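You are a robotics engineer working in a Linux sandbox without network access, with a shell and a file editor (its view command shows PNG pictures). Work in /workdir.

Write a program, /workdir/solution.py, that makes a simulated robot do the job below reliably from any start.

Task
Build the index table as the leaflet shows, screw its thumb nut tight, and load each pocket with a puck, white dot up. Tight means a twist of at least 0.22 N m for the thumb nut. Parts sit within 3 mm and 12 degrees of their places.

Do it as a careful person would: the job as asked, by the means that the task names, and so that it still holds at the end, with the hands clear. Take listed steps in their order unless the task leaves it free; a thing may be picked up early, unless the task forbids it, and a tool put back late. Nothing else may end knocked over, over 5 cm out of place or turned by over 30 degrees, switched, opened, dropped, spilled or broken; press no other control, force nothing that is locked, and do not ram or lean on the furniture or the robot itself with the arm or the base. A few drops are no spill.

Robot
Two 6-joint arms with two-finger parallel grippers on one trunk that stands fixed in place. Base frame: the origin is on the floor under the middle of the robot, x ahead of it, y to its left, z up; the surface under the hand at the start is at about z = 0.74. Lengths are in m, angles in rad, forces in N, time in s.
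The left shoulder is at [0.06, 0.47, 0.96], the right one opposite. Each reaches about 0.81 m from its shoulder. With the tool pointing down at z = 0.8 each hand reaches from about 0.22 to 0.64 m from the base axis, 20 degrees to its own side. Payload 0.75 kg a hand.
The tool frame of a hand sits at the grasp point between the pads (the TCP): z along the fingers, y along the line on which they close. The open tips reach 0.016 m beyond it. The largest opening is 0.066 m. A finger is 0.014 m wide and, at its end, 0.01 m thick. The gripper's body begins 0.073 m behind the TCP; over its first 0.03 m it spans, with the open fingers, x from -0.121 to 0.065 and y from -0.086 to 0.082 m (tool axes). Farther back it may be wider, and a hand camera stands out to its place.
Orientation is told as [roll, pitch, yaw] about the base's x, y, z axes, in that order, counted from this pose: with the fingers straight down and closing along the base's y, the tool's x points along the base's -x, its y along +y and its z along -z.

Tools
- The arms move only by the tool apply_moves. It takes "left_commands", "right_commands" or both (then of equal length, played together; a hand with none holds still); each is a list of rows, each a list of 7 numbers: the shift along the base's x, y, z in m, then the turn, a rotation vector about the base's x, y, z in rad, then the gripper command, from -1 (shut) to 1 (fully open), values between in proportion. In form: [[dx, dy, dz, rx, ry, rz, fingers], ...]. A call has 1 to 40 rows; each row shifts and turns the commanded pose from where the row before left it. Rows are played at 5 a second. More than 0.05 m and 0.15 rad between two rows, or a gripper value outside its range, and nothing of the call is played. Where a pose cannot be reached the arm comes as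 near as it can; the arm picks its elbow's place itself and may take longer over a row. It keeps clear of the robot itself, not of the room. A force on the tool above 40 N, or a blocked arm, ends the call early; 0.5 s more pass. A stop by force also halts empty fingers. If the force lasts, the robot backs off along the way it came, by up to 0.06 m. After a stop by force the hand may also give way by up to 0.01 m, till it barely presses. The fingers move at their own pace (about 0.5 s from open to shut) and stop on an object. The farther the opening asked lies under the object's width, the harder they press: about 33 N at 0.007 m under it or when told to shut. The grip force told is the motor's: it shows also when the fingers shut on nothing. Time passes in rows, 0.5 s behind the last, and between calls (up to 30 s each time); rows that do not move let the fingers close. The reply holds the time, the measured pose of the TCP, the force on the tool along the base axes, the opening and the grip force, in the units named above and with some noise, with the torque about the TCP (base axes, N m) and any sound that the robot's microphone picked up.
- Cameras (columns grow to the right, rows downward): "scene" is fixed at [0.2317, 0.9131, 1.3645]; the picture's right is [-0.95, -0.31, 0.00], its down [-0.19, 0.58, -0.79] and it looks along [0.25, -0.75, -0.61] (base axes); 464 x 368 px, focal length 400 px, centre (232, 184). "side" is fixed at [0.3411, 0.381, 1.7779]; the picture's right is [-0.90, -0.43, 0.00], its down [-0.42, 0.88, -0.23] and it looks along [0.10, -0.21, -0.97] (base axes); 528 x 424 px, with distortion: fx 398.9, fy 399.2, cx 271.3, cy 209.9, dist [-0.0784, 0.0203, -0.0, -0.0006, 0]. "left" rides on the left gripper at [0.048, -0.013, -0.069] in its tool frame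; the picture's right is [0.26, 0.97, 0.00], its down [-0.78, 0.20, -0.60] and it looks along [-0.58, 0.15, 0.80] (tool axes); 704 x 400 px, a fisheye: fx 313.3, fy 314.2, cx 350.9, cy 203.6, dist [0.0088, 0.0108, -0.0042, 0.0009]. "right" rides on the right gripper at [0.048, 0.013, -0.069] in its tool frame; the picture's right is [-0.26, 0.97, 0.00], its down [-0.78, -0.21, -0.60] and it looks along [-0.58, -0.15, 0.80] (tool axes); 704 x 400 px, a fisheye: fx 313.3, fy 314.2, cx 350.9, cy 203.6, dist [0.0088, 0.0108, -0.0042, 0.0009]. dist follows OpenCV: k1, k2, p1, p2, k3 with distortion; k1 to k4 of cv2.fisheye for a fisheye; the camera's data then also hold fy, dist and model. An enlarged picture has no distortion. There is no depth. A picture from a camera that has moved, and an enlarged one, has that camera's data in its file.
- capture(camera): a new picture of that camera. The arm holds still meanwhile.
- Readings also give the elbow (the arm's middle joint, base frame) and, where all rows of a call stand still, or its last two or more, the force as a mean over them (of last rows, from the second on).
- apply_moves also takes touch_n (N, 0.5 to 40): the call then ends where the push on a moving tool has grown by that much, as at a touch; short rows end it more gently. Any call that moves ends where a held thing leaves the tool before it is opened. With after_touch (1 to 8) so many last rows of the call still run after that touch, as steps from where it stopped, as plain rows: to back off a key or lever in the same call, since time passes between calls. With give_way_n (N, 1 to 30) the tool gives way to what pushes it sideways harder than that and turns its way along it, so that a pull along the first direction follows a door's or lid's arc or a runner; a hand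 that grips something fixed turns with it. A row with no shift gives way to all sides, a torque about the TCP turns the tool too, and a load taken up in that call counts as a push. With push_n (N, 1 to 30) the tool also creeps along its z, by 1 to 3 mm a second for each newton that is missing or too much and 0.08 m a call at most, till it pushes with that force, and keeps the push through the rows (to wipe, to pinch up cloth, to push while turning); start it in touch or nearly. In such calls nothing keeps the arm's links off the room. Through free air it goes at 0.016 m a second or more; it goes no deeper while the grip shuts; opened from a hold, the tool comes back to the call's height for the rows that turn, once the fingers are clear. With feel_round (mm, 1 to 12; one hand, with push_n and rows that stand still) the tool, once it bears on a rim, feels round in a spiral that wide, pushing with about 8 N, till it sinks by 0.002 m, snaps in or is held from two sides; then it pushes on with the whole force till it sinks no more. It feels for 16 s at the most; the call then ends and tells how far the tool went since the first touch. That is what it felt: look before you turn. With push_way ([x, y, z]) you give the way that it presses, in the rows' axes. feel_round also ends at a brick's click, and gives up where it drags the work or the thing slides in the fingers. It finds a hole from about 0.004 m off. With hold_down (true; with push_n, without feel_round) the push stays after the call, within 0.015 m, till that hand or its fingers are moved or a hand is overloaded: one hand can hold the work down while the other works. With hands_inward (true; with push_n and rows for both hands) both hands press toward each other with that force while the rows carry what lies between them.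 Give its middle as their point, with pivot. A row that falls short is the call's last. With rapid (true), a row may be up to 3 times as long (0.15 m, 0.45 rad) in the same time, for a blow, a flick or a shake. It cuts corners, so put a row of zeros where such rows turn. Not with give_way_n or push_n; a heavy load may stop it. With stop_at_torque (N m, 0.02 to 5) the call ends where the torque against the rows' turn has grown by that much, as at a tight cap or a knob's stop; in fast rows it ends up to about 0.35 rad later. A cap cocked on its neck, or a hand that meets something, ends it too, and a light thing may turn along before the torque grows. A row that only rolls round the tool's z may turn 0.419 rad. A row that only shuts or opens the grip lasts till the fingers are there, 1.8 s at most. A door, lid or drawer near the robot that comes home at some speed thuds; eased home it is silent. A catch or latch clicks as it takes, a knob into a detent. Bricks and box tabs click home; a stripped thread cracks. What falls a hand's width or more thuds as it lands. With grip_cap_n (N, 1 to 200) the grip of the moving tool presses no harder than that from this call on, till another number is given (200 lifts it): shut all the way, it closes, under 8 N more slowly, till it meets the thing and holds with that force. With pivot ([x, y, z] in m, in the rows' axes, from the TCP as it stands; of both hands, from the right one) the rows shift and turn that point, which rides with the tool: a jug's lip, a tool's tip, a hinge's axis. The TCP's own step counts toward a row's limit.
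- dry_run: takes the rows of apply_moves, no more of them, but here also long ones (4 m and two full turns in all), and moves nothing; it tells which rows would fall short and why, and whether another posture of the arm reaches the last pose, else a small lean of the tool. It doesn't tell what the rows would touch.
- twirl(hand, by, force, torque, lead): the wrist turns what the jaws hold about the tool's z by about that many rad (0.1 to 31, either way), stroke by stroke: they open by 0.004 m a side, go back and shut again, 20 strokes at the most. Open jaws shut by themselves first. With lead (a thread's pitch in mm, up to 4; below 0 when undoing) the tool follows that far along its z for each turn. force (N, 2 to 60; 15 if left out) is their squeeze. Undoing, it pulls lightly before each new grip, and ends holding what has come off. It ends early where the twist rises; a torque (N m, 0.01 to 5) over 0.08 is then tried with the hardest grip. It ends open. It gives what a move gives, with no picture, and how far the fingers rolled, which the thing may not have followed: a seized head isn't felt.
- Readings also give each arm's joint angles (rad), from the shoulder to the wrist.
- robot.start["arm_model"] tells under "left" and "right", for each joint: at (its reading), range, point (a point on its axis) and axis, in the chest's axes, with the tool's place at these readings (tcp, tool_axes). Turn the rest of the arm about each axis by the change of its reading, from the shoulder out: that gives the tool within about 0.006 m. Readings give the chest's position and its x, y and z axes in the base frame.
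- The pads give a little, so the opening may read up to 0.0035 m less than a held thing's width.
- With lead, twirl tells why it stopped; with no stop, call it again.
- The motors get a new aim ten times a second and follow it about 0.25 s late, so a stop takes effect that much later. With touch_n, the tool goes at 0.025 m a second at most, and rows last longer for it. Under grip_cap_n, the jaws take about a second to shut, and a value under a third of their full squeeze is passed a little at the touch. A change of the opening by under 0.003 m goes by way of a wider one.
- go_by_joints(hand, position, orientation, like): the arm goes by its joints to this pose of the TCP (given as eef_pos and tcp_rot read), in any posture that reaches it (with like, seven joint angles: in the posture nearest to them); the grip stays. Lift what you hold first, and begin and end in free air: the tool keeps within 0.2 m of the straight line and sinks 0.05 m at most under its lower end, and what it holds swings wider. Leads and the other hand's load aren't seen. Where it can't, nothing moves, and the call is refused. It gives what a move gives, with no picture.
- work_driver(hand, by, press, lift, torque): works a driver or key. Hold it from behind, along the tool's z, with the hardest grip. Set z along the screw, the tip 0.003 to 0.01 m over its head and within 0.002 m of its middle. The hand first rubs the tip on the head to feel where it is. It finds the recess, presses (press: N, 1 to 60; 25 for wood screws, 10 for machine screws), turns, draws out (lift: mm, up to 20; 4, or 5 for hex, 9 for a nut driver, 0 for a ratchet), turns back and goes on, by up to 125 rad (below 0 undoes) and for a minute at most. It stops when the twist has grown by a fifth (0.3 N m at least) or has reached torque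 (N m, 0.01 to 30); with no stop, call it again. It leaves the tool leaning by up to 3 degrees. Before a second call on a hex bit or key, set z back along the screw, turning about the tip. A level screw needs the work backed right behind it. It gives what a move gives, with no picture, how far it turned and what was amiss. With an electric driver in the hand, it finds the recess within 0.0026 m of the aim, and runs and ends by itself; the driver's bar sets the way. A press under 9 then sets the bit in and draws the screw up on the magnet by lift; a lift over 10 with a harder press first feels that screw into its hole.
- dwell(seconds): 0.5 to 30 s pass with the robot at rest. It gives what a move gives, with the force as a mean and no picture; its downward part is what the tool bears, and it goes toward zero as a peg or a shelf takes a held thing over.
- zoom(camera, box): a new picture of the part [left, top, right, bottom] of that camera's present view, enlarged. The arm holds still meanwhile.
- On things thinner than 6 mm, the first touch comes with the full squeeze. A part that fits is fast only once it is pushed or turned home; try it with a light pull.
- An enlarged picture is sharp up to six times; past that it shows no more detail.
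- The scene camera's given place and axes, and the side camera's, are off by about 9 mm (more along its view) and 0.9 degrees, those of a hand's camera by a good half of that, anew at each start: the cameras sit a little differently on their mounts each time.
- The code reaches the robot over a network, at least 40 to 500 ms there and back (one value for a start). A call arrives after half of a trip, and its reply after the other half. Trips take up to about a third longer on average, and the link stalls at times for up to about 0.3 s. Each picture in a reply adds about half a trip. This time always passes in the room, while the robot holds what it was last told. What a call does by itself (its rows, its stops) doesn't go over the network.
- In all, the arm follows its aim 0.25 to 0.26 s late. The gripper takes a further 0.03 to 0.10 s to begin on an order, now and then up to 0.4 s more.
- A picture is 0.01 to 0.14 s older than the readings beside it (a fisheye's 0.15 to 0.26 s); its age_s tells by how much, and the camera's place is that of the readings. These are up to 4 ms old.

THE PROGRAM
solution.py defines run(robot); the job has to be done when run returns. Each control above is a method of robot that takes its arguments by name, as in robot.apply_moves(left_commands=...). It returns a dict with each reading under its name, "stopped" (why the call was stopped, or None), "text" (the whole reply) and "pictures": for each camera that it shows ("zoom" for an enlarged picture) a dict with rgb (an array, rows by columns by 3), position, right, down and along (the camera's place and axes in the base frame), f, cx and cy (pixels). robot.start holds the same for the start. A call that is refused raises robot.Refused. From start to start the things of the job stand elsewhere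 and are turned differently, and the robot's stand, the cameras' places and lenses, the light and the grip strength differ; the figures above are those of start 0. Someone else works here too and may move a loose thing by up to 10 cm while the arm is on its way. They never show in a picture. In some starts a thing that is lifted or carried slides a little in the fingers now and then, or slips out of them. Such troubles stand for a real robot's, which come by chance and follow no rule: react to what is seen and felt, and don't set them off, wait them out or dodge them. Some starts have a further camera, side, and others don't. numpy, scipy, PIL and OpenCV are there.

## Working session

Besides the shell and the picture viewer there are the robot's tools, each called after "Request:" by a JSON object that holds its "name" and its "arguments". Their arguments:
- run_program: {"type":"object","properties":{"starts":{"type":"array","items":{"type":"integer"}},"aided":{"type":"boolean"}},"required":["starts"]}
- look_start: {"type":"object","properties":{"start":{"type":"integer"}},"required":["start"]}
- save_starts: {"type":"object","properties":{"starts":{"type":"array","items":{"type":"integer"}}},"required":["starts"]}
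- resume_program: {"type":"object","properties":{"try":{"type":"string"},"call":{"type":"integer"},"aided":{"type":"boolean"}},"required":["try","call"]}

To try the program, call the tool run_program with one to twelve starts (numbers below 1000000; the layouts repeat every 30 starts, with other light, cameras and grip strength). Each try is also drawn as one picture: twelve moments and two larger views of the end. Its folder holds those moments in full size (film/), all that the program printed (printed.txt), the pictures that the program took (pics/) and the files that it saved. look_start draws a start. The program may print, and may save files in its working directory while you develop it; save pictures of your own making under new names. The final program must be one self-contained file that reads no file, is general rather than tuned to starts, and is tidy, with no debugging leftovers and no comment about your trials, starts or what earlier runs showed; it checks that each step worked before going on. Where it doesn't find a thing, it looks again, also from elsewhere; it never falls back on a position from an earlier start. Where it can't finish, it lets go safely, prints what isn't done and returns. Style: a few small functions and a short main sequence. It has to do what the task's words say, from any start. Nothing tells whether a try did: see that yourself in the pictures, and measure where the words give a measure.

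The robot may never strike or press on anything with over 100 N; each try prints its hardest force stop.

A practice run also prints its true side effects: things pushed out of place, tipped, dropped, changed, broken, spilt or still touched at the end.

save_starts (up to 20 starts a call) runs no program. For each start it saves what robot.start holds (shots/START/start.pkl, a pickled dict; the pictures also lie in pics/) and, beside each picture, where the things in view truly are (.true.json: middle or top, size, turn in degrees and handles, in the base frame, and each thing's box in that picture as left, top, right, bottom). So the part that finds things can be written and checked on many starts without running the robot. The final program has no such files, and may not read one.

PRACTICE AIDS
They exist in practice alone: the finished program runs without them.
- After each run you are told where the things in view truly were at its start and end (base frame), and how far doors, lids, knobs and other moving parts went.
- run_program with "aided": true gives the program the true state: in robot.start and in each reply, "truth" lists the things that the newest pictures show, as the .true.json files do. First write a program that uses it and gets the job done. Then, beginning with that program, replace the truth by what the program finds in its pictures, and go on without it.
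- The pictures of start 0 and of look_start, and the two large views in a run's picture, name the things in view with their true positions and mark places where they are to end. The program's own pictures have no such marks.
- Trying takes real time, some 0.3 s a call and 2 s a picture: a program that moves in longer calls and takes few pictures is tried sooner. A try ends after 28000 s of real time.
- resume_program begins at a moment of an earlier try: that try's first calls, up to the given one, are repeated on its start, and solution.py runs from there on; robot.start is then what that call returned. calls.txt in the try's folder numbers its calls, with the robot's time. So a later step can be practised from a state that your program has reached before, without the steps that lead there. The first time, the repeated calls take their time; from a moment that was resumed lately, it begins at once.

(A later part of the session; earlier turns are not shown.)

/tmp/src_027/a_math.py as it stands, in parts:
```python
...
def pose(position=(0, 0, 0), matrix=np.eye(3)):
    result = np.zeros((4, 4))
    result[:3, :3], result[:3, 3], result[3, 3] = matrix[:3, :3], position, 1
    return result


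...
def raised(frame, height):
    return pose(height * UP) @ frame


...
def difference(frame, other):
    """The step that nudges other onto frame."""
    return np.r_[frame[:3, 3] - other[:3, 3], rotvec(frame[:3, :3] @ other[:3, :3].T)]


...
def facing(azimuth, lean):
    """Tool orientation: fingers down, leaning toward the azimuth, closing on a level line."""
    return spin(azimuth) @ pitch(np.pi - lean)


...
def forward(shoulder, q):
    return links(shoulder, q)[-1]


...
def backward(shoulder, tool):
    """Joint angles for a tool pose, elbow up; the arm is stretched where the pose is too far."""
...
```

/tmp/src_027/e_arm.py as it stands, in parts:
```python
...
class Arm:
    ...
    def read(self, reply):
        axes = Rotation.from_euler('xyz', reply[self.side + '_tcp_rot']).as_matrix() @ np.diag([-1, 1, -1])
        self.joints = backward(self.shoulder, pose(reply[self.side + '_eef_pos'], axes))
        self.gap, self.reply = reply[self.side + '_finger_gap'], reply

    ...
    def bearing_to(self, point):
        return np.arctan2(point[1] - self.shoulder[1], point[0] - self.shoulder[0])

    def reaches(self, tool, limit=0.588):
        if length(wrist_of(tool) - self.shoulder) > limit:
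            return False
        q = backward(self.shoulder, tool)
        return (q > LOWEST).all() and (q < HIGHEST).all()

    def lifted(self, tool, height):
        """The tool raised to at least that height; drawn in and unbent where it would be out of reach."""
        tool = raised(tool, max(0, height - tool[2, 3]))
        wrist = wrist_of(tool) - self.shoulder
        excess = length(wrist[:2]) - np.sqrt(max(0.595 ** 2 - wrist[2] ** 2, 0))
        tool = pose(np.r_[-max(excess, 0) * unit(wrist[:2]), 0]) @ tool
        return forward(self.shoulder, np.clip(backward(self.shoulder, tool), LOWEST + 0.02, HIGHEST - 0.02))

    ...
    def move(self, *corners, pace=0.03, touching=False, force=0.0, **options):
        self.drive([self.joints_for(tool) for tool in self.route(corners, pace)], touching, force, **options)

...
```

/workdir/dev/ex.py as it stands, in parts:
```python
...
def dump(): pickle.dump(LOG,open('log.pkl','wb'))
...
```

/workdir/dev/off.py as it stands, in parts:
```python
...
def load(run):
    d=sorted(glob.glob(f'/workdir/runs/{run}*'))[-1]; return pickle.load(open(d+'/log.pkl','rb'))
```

```bash
cd /workdir && python3 - <<'E'
import pickle,numpy as np
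R=pickle.load(open('/workdir/runs/027_start11/replies.pkl','rb'))
for c,n,r,k in R:
    if 329<=c<=348 or 366<=c<=382: print(c,np.round(r['left_eef_pos'],4),r['left_tcp_rot'],r['left_contact_force'],r['left_joint angles'],r['left_elbow'],r['stopped'])
print(R[-1][2].keys())
E
sed -n '335,345p' runs/027_start11/calls.txt | cut -c1-400; tail -5 runs/027_start11/printed.txt
```

```text
330 [ 0.2467 -0.0926  0.818 ] [0.07, -0.093, -1.248] [1.3, -4.4, 1.2] [1.274, 0.972, 0.0, 0.812, -0.075, 1.269, 0.047] [0.1418, 0.2006, 1.08] None
331 [ 0.2465 -0.093   0.8179] [0.068, -0.094, -1.248] [3.1, -8.3, 0.2] [1.274, 0.972, 0.0, 0.812, -0.075, 1.265, 0.049] [0.1418, 0.2006, 1.08] None
334 [ 0.2468 -0.0931  0.78  ] [0.07, -0.082, -1.256] [-3.0, 11.4, 0.5] [1.274, 1.037, 0.0, 0.815, -0.077, 1.211, 0.045] [0.1471, 0.1943, 1.062] None
335 [ 0.2486 -0.0945  0.7753] [0.075, -0.082, -1.258] [-0.1, 0.6, -0.3] [1.274, 1.056, 0.0, 0.791, -0.082, 1.215, 0.044] [0.1438, 0.193, 1.0557] None
336 [ 0.2501 -0.0967  0.7616] [0.073, -0.086, -1.258] [-3.6, 11.8, 2.4] [1.272, 1.089, 0.0, 0.773, -0.08, 1.197, 0.042] [0.1449, 0.1884, 1.0486] None
337 [ 0.2502 -0.0968  0.7616] [0.073, -0.086, -1.258] [-4.3, 10.3, 1.4] [1.272, 1.089, 0.0, 0.773, -0.08, 1.197, 0.042] [0.1449, 0.1884, 1.0486] None
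338 [ 0.2504 -0.0969  0.7616] [0.073, -0.087, -1.258] [-4.4, 10.0, 2.9] [1.272, 1.089, 0.0, 0.771, -0.079, 1.197, 0.042] [0.1449, 0.1884, 1.0486] None
339 [ 0.2505 -0.0969  0.7616] [0.073, -0.087, -1.258] [-3.1, 10.2, 1.7] [1.272, 1.089, 0.0, 0.771, -0.079, 1.197, 0.042] [0.1467, 0.189, 1.0465] None
340 [ 0.2506 -0.097   0.7616] [0.073, -0.087, -1.258] [-4.0, 9.0, 1.8] [1.271, 1.089, 0.0, 0.771, -0.079, 1.197, 0.042] [0.1467, 0.189, 1.0465] None
341 [ 0.2505 -0.0969  0.7619] [0.073, -0.087, -1.258] [-4.0, 8.3, 2.0] [1.271, 1.091, 0.0, 0.77, -0.079, 1.197, 0.042] [0.1467, 0.189, 1.0465] None
342 [ 0.2506 -0.097   0.7618] [0.073, -0.087, -1.257] [-2.9, 8.0, 1.2] [1.271, 1.091, 0.0, 0.77, -0.079, 1.196, 0.042] [0.1467, 0.189, 1.0465] None
343 [ 0.2507 -0.097   0.7618] [0.073, -0.087, -1.257] [-3.8, 7.8, 2.1] [1.271, 1.091, 0.0, 0.77, -0.079, 1.196, 0.042] [0.1467, 0.189, 1.0465] None
344 [ 0.2508 -0.097   0.7618] [0.071, -0.087, -1.257] [-2.0, 7.5, 1.5] [1.271, 1.091, 0.0, 0.77, -0.079, 1.196, 0.042] [0.1467, 0.189, 1.0465] None
345 [ 0.2509 -0.0971  0.7617] [0.071, -0.087, -1.257] [-2.8, 7.5, 0.7] [1.271, 1.091, 0.0, 0.77, -0.079, 1.196, 0.042] [0.1467, 0.189, 1.0465] None
346 [ 0.2509 -0.0971  0.7617] [0.071, -0.087, -1.257] [-2.5, 6.1, 1.6] [1.271, 1.091, 0.0, 0.77, -0.079, 1.196, 0.042] [0.147, 0.1899, 1.0449] None
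347 [ 0.2515 -0.097   0.7614] [0.075, -0.089, -1.258] [-3.5, 7.6, 1.5] [1.271, 1.093, 0.0, 0.768, -0.08, 1.196, 0.042] [0.1476, 0.1892, 1.0426] None
348 [ 0.2561 -0.1049  0.8296] [0.087, -0.072, -1.258] [4.6, -16.1, -1.7] [1.271, 1.093, 0.0, 0.536, -0.089, 1.443, 0.023] [0.1476, 0.1892, 1.0426] None
366 [ 0.2093 -0.0369  0.8137] [-0.005, -0.103, -1.862] [1.9, -5.7, -2.7] [1.26, 0.723, 0.0, 1.307, 0.072, 1.031, -0.639] [0.1342, 0.2373, 1.1456] None
367 [ 0.3168 -0.1279  0.7939] [0.29, -0.082, -1.888] [0.2, -1.4, 1.3] [1.218, 1.23, 0.0, 0.407, -0.185, 1.265, -0.625] [0.1653, 0.1873, 1.0072] None
368 [ 0.2398 -0.0106  0.8283] [0.23, 0.056, -1.662] [2.2, -8.4, -1.5] [1.304, 0.684, 0.0, 1.342, -0.265, 1.1, -0.246] [0.1231, 0.2419, 1.1558] None
369 [ 0.3203 -0.0734  0.7883] [0.342, 0.162, -1.629] [-2.9, 6.8, 1.3] [1.246, 1.234, 0.0, 0.431, -0.377, 1.499, -0.379] [0.1569, 0.1823, 1.0015] None
370 [ 0.2274 -0.0111  0.7902] [0.101, 0.157, -1.47] [4.0, -10.4, -3.4] [1.286, 0.846, 0.0, 1.164, -0.133, 1.271, -0.143] [0.1306, 0.2168, 1.1146] None
371 [ 0.2484 -0.0478  0.7603] [0.045, 0.115, -1.55] [-3.8, 11.1, 2.1] [1.25, 1.035, 0.0, 0.887, -0.079, 1.318, -0.279] [0.1504, 0.1962, 1.0635] None
372 [ 0.2489 -0.0495  0.7593] [0.045, 0.112, -1.55] [-4.8, 11.5, 1.2] [1.25, 1.044, 0.0, 0.873, -0.079, 1.319, -0.281] [0.1526, 0.1976, 1.0594] None
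373 [ 0.2489 -0.0497  0.7594] [0.045, 0.112, -1.55] [-4.3, 11.1, 2.2] [1.25, 1.044, 0.0, 0.873, -0.079, 1.319, -0.281] [0.1526, 0.1976, 1.0594] None
374 [ 0.249  -0.0498  0.7594] [0.045, 0.112, -1.55] [-3.1, 10.2, 1.7] [1.25, 1.044, 0.0, 0.873, -0.079, 1.319, -0.281] [0.1526, 0.1976, 1.0594] None
375 [ 0.249  -0.0498  0.7594] [0.045, 0.112, -1.55] [-3.1, 9.4, 2.0] [1.25, 1.044, 0.0, 0.871, -0.079, 1.319, -0.281] [0.1526, 0.1976, 1.0594] None
376 [ 0.249  -0.0499  0.7594] [0.045, 0.112, -1.55] [-2.9, 8.9, 1.6] [1.25, 1.044, 0.0, 0.871, -0.079, 1.321, -0.281] [0.1538, 0.1927, 1.0585] None
377 [ 0.2491 -0.05    0.7594] [0.045, 0.112, -1.55] [-3.7, 9.0, 1.2] [1.25, 1.045, 0.0, 0.871, -0.079, 1.321, -0.281] [0.1538, 0.1927, 1.0585] None
378 [ 0.249  -0.0504  0.7594] [0.045, 0.11, -1.55] [-2.5, 8.2, 1.5] [1.25, 1.045, 0.0, 0.871, -0.079, 1.321, -0.281] [0.1538, 0.1927, 1.0585] None
379 [ 0.249  -0.0504  0.7593] [0.045, 0.11, -1.55] [-2.3, 7.8, 1.8] [1.25, 1.045, 0.0, 0.869, -0.079, 1.321, -0.281] [0.1538, 0.1927, 1.0585] None
380 [ 0.249  -0.0505  0.7593] [0.045, 0.11, -1.55] [-3.4, 7.7, 1.4] [1.25, 1.045, 0.0, 0.869, -0.079, 1.321, -0.281] [0.1538, 0.1927, 1.0585] None
381 [ 0.248  -0.0509  0.7591] [0.038, 0.11, -1.557] [-2.4, 6.2, 1.6] [1.25, 1.047, 0.0, 0.866, -0.072, 1.323, -0.288] [0.1528, 0.1961, 1.0572] None
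382 [ 0.2643 -0.0494  0.796 ] [-0.098, 0.206, -1.428] [-2.8, 6.0, 0.6] [1.18, 1.23, 0.0, 0.384, 0.045, 1.751, -0.234] [0.1733, 0.1919, 1.0026] None
dict_keys(['stopped', 'time_s', 'left_eef_pos', 'left_tcp_rot', 'left_contact_force', 'left_wrist_torque', 'left_finger_gap', 'left_grip_force', 'left_joint angles', 'left_elbow', 'right_eef_pos', 'right_tcp_rot', 'right_contact_force', 'right_wrist_torque', 'right_finger_gap', 'right_grip_force', 'right_joint angles', 'right_elbow', "left joints allow a turn about the tool's z of", 'chest position', 'chest axes'])
335 761.0 s apply_moves
336 762.4 s apply_moves
337 763.4 s apply_moves
338 764.4 s apply_moves
339 765.3 s apply_moves
340 766.3 s apply_moves
341 767.3 s apply_moves
342 768.2 s apply_moves
343 769.2 s apply_moves
344 770.2 s apply_moves
345 771.1 s apply_moves
```

View /workdir/runs/027_start11/film.png

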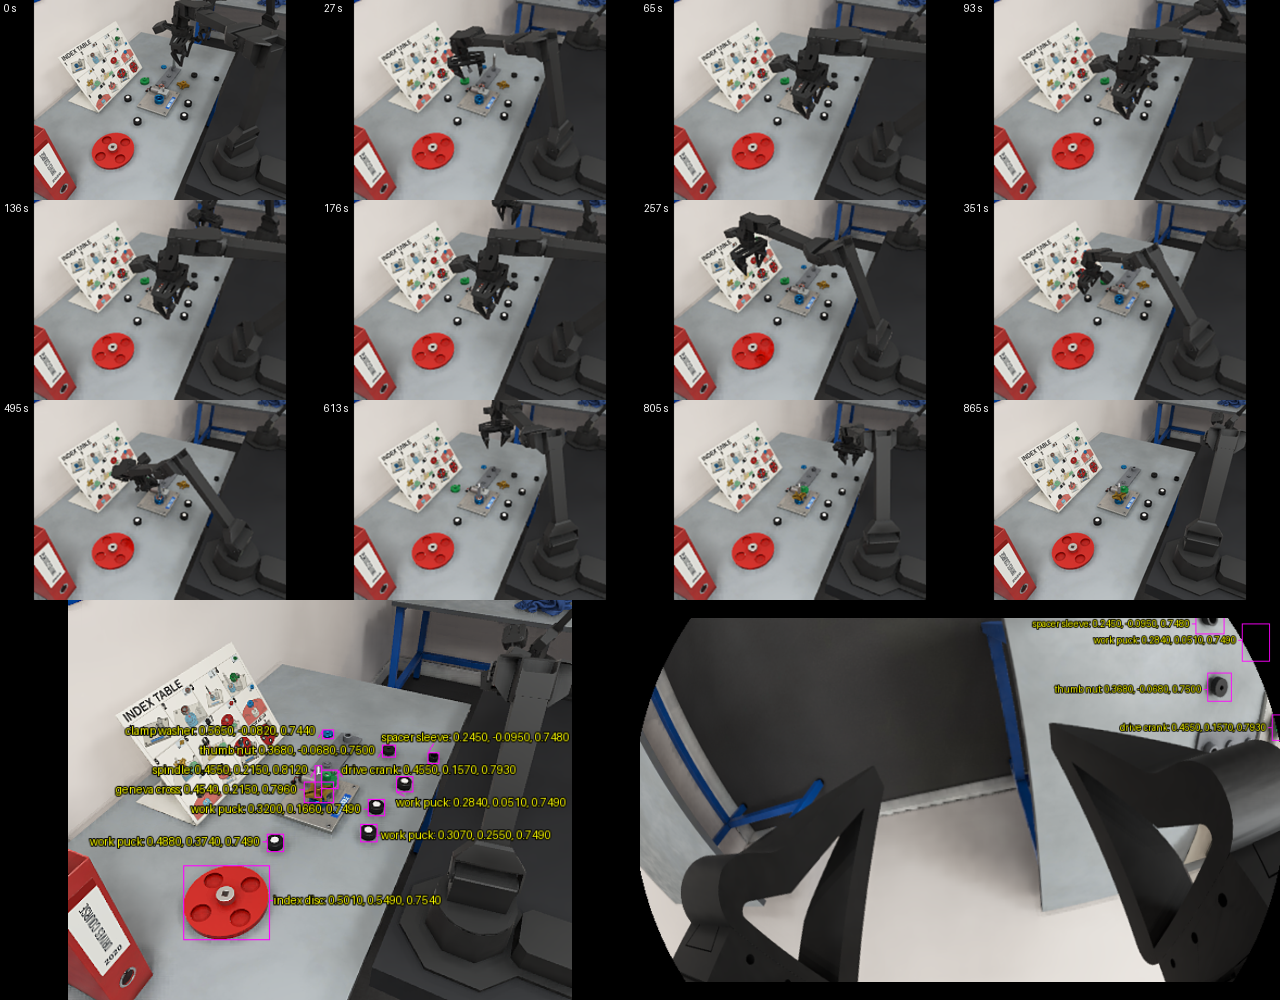

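```bash
cd /workdir && cat > solution.py <<'E'
exec(open('/workdir/dev/hook.py').read())
def run(robot):
    out=[]
    arms=[Arm(robot,'left'),Arm(robot,'right')]
    for arm in arms[::-1]:
        arm.move(pose((0.27,0.52*arm.sign,1.07),facing(0,0)))
    for arm in arms:
      start=forward(arm.shoulder,arm.aim); n=0
      for x in (0.2,0.23,0.26,0.29,0.32):
        for y in (0.2,0.1,0.0,-0.05,-0.1,-0.15):
          for z,lean,turn in ((0.745,0,0),(0.745,.3,0),(0.745,0,1.5),(0.745,0,-1.5),(0.86,0,0)):
            if arm.sign<0 and (x!=0.23): continue
            p=np.array([x,y*arm.sign,z]); t=pose(p,facing(arm.bearing_to(p)+turn,lean))
            if not arm.reaches(t,.6): continue
            mid=raised(t,.95-z); mid=arm.lifted(mid,0)
            rows=[[*difference(mid,start).tolist(),1],[*difference(t,mid).tolist(),1]]
            r=robot.dry_run(**{arm.side+'_commands':rows})
            out.append((arm.side,t,backward(arm.shoulder,t),(x,y,z,lean,turn),{k:v for k,v in r.items() if k!='pictures'}))
    pickle.dump(out,open('dry.pkl','wb'))
E
```

```text
(no output)
```

Request:
{"name": "run_program", "arguments": {"starts": [11]}}

```text
start 11: the program ran to its end; ended at 41 s after 130 calls; force stops 0; side effects: none; picture: runs/028_start11/film.png
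truly, at the start (base frame, m): ball bearing middle [0.491, 0.111, 0.757], turned -55.0 degrees; spindle middle [0.495, -0.07, 0.803], turned -92.0 degrees; geneva cross middle [0.397, 0.032, 0.751], turned -84.0 degrees; drive crank middle [0.6, 0.087, 0.753], turned -91.0 degrees; spacer sleeve middle [0.245, -0.095, 0.748], turned 106.0 degrees; index disc middle [0.501, 0.549, 0.754], turned -163.0 degrees; clamp washer middle [0.565, -0.082, 0.744], turned -167.0 degrees; work puck middle [0.488, 0.374, 0.749], turned 145.0 degrees; work puck middle [0.609, 0.26, 0.749], turned 30.0 degrees; work puck middle [0.32, 0.166, 0.749], turned 25.0 degrees; work puck middle [0.307, 0.255, 0.749], turned -4.0 degrees; thumb nut middle [0.368, -0.068, 0.75], turned 116.0 degrees; peg board middle [0.497, -0.003, 0.754], turned -92.0 degrees
truly, at the end (base frame, m): ball bearing middle [0.491, 0.111, 0.757], turned -55.0 degrees; spindle middle [0.495, -0.07, 0.803], turned -92.0 degrees; geneva cross middle [0.397, 0.032, 0.751], turned -84.0 degrees; drive crank middle [0.6, 0.087, 0.753], turned -91.0 degrees; spacer sleeve middle [0.245, -0.095, 0.748], turned 106.0 degrees; index disc middle [0.501, 0.549, 0.754], turned -163.0 degrees; clamp washer middle [0.565, -0.082, 0.744], turned -167.0 degrees; work puck middle [0.488, 0.374, 0.749], turned 145.0 degrees; work puck middle [0.609, 0.26, 0.749], turned 30.0 degrees; work puck middle [0.32, 0.166, 0.749], turned 25.0 degrees; work puck middle [0.307, 0.255, 0.749], turned -4.0 degrees; thumb nut middle [0.368, -0.068, 0.75], turned 116.0 degrees
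```

```bash
cd /workdir; ls; wc -l src/*.py; cat src/a_math.py src/b_shapes.py src/c_vision.py
```

```text
dev
pics
runs
shots
solution.py
src
start0
  155 src/a_math.py
   76 src/b_shapes.py
  140 src/c_vision.py
  108 src/d_models.py
  206 src/e_arm.py
  122 src/f_finding.py
  113 src/g_calib.py
  143 src/h_cell.py
  131 src/i_survey.py
  164 src/j_grips.py
  333 src/k_handling.py
   94 src/l_nut.py
   65 src/z_main.py
 1850 total
"""Builds the index table, tightens its thumb nut and loads its four pockets.

Each arm first calibrates itself and its hand camera on the table's base. Parts are found by colour,
measured by fitting their edges in enlarged pictures, and measured again in the hand and in place.
"""
import functools
import itertools
import math
from dataclasses import dataclass, replace

import cv2
import numpy as np
from scipy.optimize import least_squares
from scipy.spatial import KDTree
from scipy.spatial.transform import Rotation

TABLE = 0.74
UP = np.array([0.0, 0.0, 1.0])
TURN = 2 * np.pi


class Trouble(Exception):
    """A step that did not work."""


class Stopped(Trouble):
    """A move that the robot ended early."""


# ---------------------------------------------------------------- poses

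def rotation(vector):
    return cv2.Rodrigues(np.array(vector, float))[0]


def rotvec(matrix):
    return Rotation.from_matrix(matrix[:3, :3]).as_rotvec()


def pose(position=(0, 0, 0), matrix=np.eye(3)):
    result = np.zeros((4, 4))
    result[:3, :3], result[:3, 3], result[3, 3] = matrix[:3, :3], position, 1
    return result


def spin(angle):
    c, s = math.cos(angle), math.sin(angle)
    return np.array([[c, -s, 0, 0], [s, c, 0, 0], [0, 0, 1, 0], [0, 0, 0, 1]])


def pitch(angle):
    c, s = math.cos(angle), math.sin(angle)
    return np.array([[c, 0, s, 0], [0, 1, 0, 0], [-s, 0, c, 0], [0, 0, 0, 1]])


def upright(x, y, z, yaw=0.0):
    return pose((x, y, z), spin(yaw))


def raised(frame, height):
    return pose(height * UP) @ frame


def nudged(frame, step):
    """The frame shifted by step[:3] and turned about its own origin by step[3:]."""
    return pose(frame[:3, 3] + step[:3], rotation(step[3:]) @ frame[:3, :3])


def difference(frame, other):
    """The step that nudges other onto frame."""
    return np.r_[frame[:3, 3] - other[:3, 3], rotvec(frame[:3, :3] @ other[:3, :3].T)]


def inverse(frame):
    return pose(-frame[:3, 3] @ frame[:3, :3], frame[:3, :3].T)


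def apply(frame, points):
    return np.asarray(points, float) @ frame[:3, :3].T + frame[:3, 3]


def length(vector):
    return np.linalg.norm(vector, axis=-1)


def unit(vector):
    return vector / (length(vector)[..., None] + 1e-12)


def wrap(angle, period=TURN):
    return (angle + period / 2) % period - period / 2


def yaw_of(frame):
    """The turn about the vertical that is left when the frame's tilt is taken out."""
    return np.arctan2(frame[1, 0] - frame[0, 1], frame[0, 0] + frame[1, 1])


def tilt_of(frame):
    return np.arccos(np.clip(frame[2, 2], -1, 1))


def apart(frame, other):
    return length(frame[:2, 3] - other[:2, 3])


def facing(azimuth, lean):
    """Tool orientation: fingers down, leaning toward the azimuth, closing on a level line."""
    return spin(azimuth) @ pitch(np.pi - lean)


def swung(swing, azimuth):
    """Tool orientation: fingers down at that azimuth, then turned by a level rotation vector."""
    return pose(matrix=rotation(swing)) @ facing(azimuth, 0)


# ---------------------------------------------------------------- kinematics

ELBOW, FOREARM, HAND = np.array([0.05955, 0, 0.3]), 0.3, 0.1997
UPPER_ARM, CROOK = length(ELBOW), np.arctan2(ELBOW[0], ELBOW[2])
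LOWEST = np.array([-2.9, -1.7, 0.1, -2.9, 0.15, -2.95])
HIGHEST = np.array([2.9, 1.2, 3.0, 2.9, 2.15, 2.95])


def links(shoulder, q):
    """The frames of the six joints and of the tool."""
    steps = [pose(shoulder, spin(q[0])), pitch(q[1]), pose(ELBOW, pitch(q[2])),
             pose(FOREARM * UP, spin(q[3])), pitch(q[4]), spin(q[5]), pose(HAND * UP)]
    return list(itertools.accumulate(steps, np.matmul))


def forward(shoulder, q):
    return links(shoulder, q)[-1]


def jacobian(shoulder, q, point):
    frames = links(shoulder, q)[:6]
    axes = np.array([frame[:3, k] for frame, k in zip(frames, (2, 1, 1, 2, 1, 2))])
    return np.vstack([np.cross(axes, [point - frame[:3, 3] for frame in frames]).T, axes.T])


def wrist_of(tool):
    return tool[:3, 3] - HAND * tool[:3, 2]


def backward(shoulder, tool):
    """Joint angles for a tool pose, elbow up; the arm is stretched where the pose is too far."""
    x, y, z = wrist_of(tool) - shoulder
    reach, waist = math.hypot(x, y), math.atan2(y, x)
    bend = math.acos(min((reach ** 2 + z ** 2 - UPPER_ARM ** 2 - FOREARM ** 2) / (2 * UPPER_ARM * FOREARM), 1))
    upper = math.atan2(reach, z) - math.atan2(FOREARM * math.sin(bend), UPPER_ARM + FOREARM * math.cos(bend))
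    w = (spin(waist) @ pitch(upper + bend)).T @ tool
    return np.array([waist, upper - CROOK, bend + CROOK, math.atan2(w[1, 2], w[0, 2]),
                     math.atan2(math.hypot(w[0, 2], w[1, 2]), w[2, 2]), math.atan2(w[2, 1], -w[2, 0])])


# ---------------------------------------------------------------- shapes
# An edge is a row of nine numbers: a point, its tangent, and a direction from which it can be seen.

TOP, OUTSIDE, INSIDE, BEVEL = (0, 1), (1, 0), (-1, 0), (1, 1)


def curve(points, z, seen=TOP):
    """Edges along a level line of points that runs anticlockwise round the material."""
    points = np.asarray(points, float)
    middle, along = (points[1:] + points[:-1]) / 2, unit(np.diff(points, axis=0))
    one = np.ones(len(middle))
    return np.c_[middle, z * one, along, 0 * one, seen[0] * along[:, 1], -seen[0] * along[:, 0], seen[1] * one]


def arc(radius, centre=(0, 0), start=0.0, end=TURN, count=48):
    angles = np.linspace(start, end, count + 1)
    return np.add(centre, radius * np.c_[np.cos(angles), np.sin(angles)])


def ring(radius, z, seen=TOP, centre=(0, 0), count=48):
    return curve(arc(radius, centre, count=count), z, seen)


def path(corners, step=0.002):
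    corners = np.array(corners, float)
    sides = [np.linspace(a, b, int(length(b - a) / step) + 1, endpoint=False) for a, b in zip(corners, corners[1:])]
    return np.vstack(sides + [corners[-1]])


def rings(*profile):
    """Rings for (radius, z) or (radius, z, seen) in millimetres."""
    return np.vstack([ring(r / 1000, z / 1000, *seen, count=int(np.clip(3 * r, 20, 72))) for r, z, *seen in profile])


def box(x0, x1, y0, y1, z, seen=TOP, step=0.002):
    return curve(path([(x0, y0), (x1, y0), (x1, y1), (x0, y1), (x0, y0)], step), z, seen)


def riser(x, y, z0, z1, seen=UP, step=0.002):
    heights = np.arange(z0 + step / 2, z1, step)
    return np.array([[x, y, z, 0, 0, 1, *seen] for z in heights]).reshape(-1, 9)


def placed(frame, edges):
    return np.c_[apply(frame, edges[:, :3]), edges[:, 3:6] @ frame[:3, :3].T, edges[:, 6:] @ frame[:3, :3].T]


def fourfold(*edges):
    return np.vstack([placed(spin(k * TURN / 4), np.vstack(edges)) for k in range(4)])


class Shape:
    """Fixed edges and upright cylinders (x, y, radius, bottom, top); cores hide edges but have no outline."""

    def __init__(self, edges, cylinders=(), cores=()):
        self.edges, self.cylinders, self.solids = np.vstack(edges), cylinders, [*cylinders, *cores]

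    def seen_from(self, eye):
        edges = [self.edges]
        for x, y, radius, bottom, top in self.cylinders:
            away = eye[:2] - (x, y)
            half = np.arccos(min(radius / length(away), 1))
            for angle in np.arctan2(away[1], away[0]) + np.array([-half, half]) if half else ():
                edges.append(riser(x + radius * np.cos(angle), y + radius * np.sin(angle), bottom, top))
        edges = np.vstack(edges)
        sight = eye - edges[:, :3]
        seen = (unit(sight) * edges[:, 6:]).sum(1) > 0.05
        for x, y, radius, bottom, top in self.solids:
            offset = edges[:, :2] - (x, y)
            nearest = -(offset * sight[:, :2]).sum(1) / (length(sight[:, :2]) ** 2 + 1e-12)
            enters, leaves = (np.maximum(z - edges[:, 2], 0) / np.maximum(sight[:, 2], 1e-6) for z in (bottom, top))
            nearest = np.clip(nearest, enters, leaves)
            seen &= (leaves < 1e-4) | (length(offset + nearest[:, None] * sight[:, :2]) > radius - 3e-4)
        return edges[seen]


# ---------------------------------------------------------------- pictures

FINGER = np.array([(-0.0018, 0, 0.0151), (0.008, 0, 0.0151), (-0.0018, 0.002, 0.0151), (0.008, 0.002, 0.0151),
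                   (-0.027, 0.007, -0.055), (0.022, 0.007, -0.055), (-0.027, 0.032, -0.055), (0.022, 0.032, -0.055)])


def project(lens, points):
    """Pixels of points that are given in the camera's frame."""
    if lens.get('model') == 'fisheye':
        angle = np.arctan2(length(points[..., :2]), points[..., 2])
        angle = angle * np.polyval([*lens['dist'][::-1], 1], np.minimum(angle, 1.5) ** 2)
        flat = unit(points[..., :2]) * angle[..., None]
    else:
        flat = points[..., :2] / np.maximum(points[..., 2:], 1e-3)
    return flat * [lens['f'], lens.get('fy', lens['f'])] + [lens['cx'], lens['cy']]


class View:
    """A picture from a hand's camera, with the arm's joint angles and opening at that moment."""

    def __init__(self, arm, picture, with_fingers=False):
        self.arm, self.gap, self.lens, self.rgb = arm, arm.gap, picture, picture['rgb']
        self.focus = np.array([picture['f'], picture.get('fy', picture['f'])])
        self.centre = np.array([picture['cx'], picture['cy']])
        axes = Rotation.from_matrix(np.c_[picture['right'], picture['down'], picture['along']]).as_matrix()
        self.joints = backward(arm.shoulder, pose(picture['position'], axes) @ inverse(arm.given_mount))
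        smooth = cv2.GaussianBlur(self.rgb.astype(np.float32), (0, 0), 1.1)
        total = smooth.sum(2, keepdims=True) + 45
        self.features = np.concatenate([np.log(total), 1.5 * smooth / total], 2)
        self.free = np.ones(total.shape[:2], np.uint8) if with_fingers else self.beside_fingers(arm.gap)

    def tool(self):
        return forward(self.arm.shoulder, self.joints + self.arm.offsets)

    def camera(self):
        return self.tool() @ self.arm.mount

    def project(self, points):
        return project(self.lens, points)

    def beside_fingers(self, gap, margin=0.0006):
        """Ones where the picture is not hidden by the fingers."""
        free = np.ones(self.rgb.shape[:2], np.uint8)
        corners = np.vstack([FINGER + margin * np.array(s) for s in itertools.product((-1, 1), repeat=3)])
        if self.lens.get('model') == 'fisheye':
            rows, columns = np.indices(free.shape)
            free[np.hypot(columns - self.centre[0], rows - self.centre[1]) > 1.05 * self.focus[0]] = 0
        for side in (-1, 1):
            points = apply(inverse(self.arm.mount), (corners + [0, gap / 2, 0]) * [1, side, 1])
            pixels = self.project(points)
            cv2.fillConvexPoly(free, cv2.convexHull(np.clip(pixels, -3e4, 3e4).astype(np.int32)), 0)
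        return free

    def sample(self, image, pixels):
        pixels = np.atleast_2d(np.clip(pixels, -9, 9999)).astype(np.float32)
        return cv2.remap(image, pixels[..., 0], pixels[..., 1], cv2.INTER_LINEAR)

    def outline(self, shape, frame, masked=True):
        """Where the shape's edges lie in the picture: points (camera frame), pixels and normals."""
        edges = placed(frame, shape.seen_from(inverse(frame)[:3, 3]))
        pixels = self.project(edges[:, :3])
        normals = unit(self.project(edges[:, :3] + 1e-5 * edges[:, 3:6]) - pixels)[:, ::-1] * [1, -1]
        keep = ((pixels > 4) & (pixels < np.array(self.free.shape[::-1]) - 5)).all(1)
        if masked and keep.any():
            keep &= self.sample(self.free, pixels[None])[0] > 0
        return edges[keep, :3], pixels[keep], normals[keep]

    def edge_offsets(self, pixels, normals, reach):
        """Edges along each normal: their distances and steepnesses."""
        steps = np.arange(-reach - 2, reach + 2.5)
        along = normals[:, None, ::-1] * [1, -1]
        line = pixels[:, None] + steps[None, :, None] * normals[:, None]
        profile = sum(self.sample(self.features, line + k * along) for k in (-1.5, 0, 1.5)) / 3
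        slope = length(profile[:, 2:] - profile[:, :-2]) / 2
        before, here, after = slope[:, :-2], slope[:, 1:-1], slope[:, 2:]
        peak = (here >= before) & (here > after)
        shift = np.where(peak, 0.5 * (before - after) / np.minimum(before - 2 * here + after, -1e-9), 0)
        return steps[2:-2] + shift, peak * here

    def directions(self, shrink):
        """A small picture of edge directions, as doubled angles."""
        small = cv2.resize(self.features, None, fx=1 / shrink, fy=1 / shrink, interpolation=cv2.INTER_AREA)
        field = ((cv2.Sobel(small, -1, 1, 0) + 1j * cv2.Sobel(small, -1, 0, 1)) ** 2).sum(2) / 64
        field *= cv2.resize(cv2.erode(self.free, np.ones((9, 9))), field.shape[::-1]) / (abs(field) + 0.03 ** 2)
        return cv2.GaussianBlur(np.dstack([field.real, field.imag]).astype(np.float32), (0, 0), 0.8)


def slide(view, shape, frames, reach, shrink=4):
    """Slides each frame (camera frame) across the picture to where its edges fit best; the best first."""
    margin = int(reach * view.focus[0] / length(frames[0][:3, 3]) / shrink) + 1
    field = view.directions(shrink)
    padded = cv2.copyMakeBorder(field, margin, margin, margin, margin, cv2.BORDER_CONSTANT)
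    results = []
    for frame in frames:
        _, pixels, normals = view.outline(shape, frame, masked=False)
        if len(pixels) < 10:
            continue
        template = np.zeros_like(field)
        columns, rows = np.minimum((pixels / shrink).astype(int), np.array(field.shape[1::-1]) - 1).T
        np.add.at(template, (rows, columns), np.c_[normals[:, 0] ** 2 - normals[:, 1] ** 2, 2 * normals.prod(1)])
        _, score, _, best = cv2.minMaxLoc(cv2.matchTemplate(padded, template, cv2.TM_CCORR))
        middle = np.median(pixels, 0) - view.centre
        old, new = (unit(np.r_[p / view.focus, 1]) for p in (middle, middle + shrink * (np.array(best) - margin)))
        results.append((score / len(pixels), pose(matrix=rotation(np.cross(old, new))) @ frame))
    return [frame for _, frame in sorted(results, key=lambda result: -result[0])]


def edge_pull(view, camera, shape, frame, width, masked=True):
    """How the picture's edges pull on the frame: weighted normal equations, and each edge's match."""
    points, pixels, normals = view.outline(shape, inverse(camera) @ frame, masked)
    if len(points) < 8:
        return np.zeros((6, 6)), np.zeros(6), np.zeros(8)
    offsets, steepness = view.edge_offsets(pixels, normals, int(3 * width) + 1)
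    nearness = np.exp(-0.5 * (offsets / width) ** 2)
    likely = nearness * steepness ** 2 / (steepness ** 2 + 0.06 ** 2)
    target = offsets[np.arange(len(points)), likely.argmax(1)]
    weight = likely.max(1) / (likely.max(1) + 0.1) / (1 + width) ** 2 * min(1, 100 / len(points))
    match = (nearness * steepness ** 2 / (steepness ** 2 + 0.012 ** 2)).max(1)
    push = normals * view.focus / points[:, 2:]
    push = np.c_[push, -(push * points[:, :2]).sum(1) / points[:, 2]] @ camera[:3, :3].T
    slopes = np.c_[push, np.cross(apply(camera, points) - frame[:3, 3], push)]
    return slopes.T @ (slopes * weight[:, None]), slopes.T @ (weight * target), match


def refine(sights, shape, frame, prior, spread, widths=(6, 4, 3, 2, 1.5), masked=True, pivot=(0, 0, 0)):
    """Fits a frame to the edges in (view, camera pose) pairs; returns it, its match and its information.

    The spread tells how far the pivot, a point of the shape, may shift and turn from the prior.
    """
    lever = np.eye(6)
    lever[:3, 3:] = np.cross(np.eye(3), prior[:3, :3] @ pivot).T
    stiffness = lever.T @ np.diag(1 / np.square(spread)) @ lever
    for width in np.repeat(widths, 3):
        pulls = [edge_pull(view, camera, shape, frame, width, masked) for view, camera in sights]
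        information = sum(pull[0] for pull in pulls)
        force = sum(pull[1] for pull in pulls) + stiffness @ difference(prior, frame)
        frame = nudged(frame, np.linalg.solve(information + stiffness, force))
    return frame, np.concatenate([pull[2] for pull in pulls]).mean(), information
```

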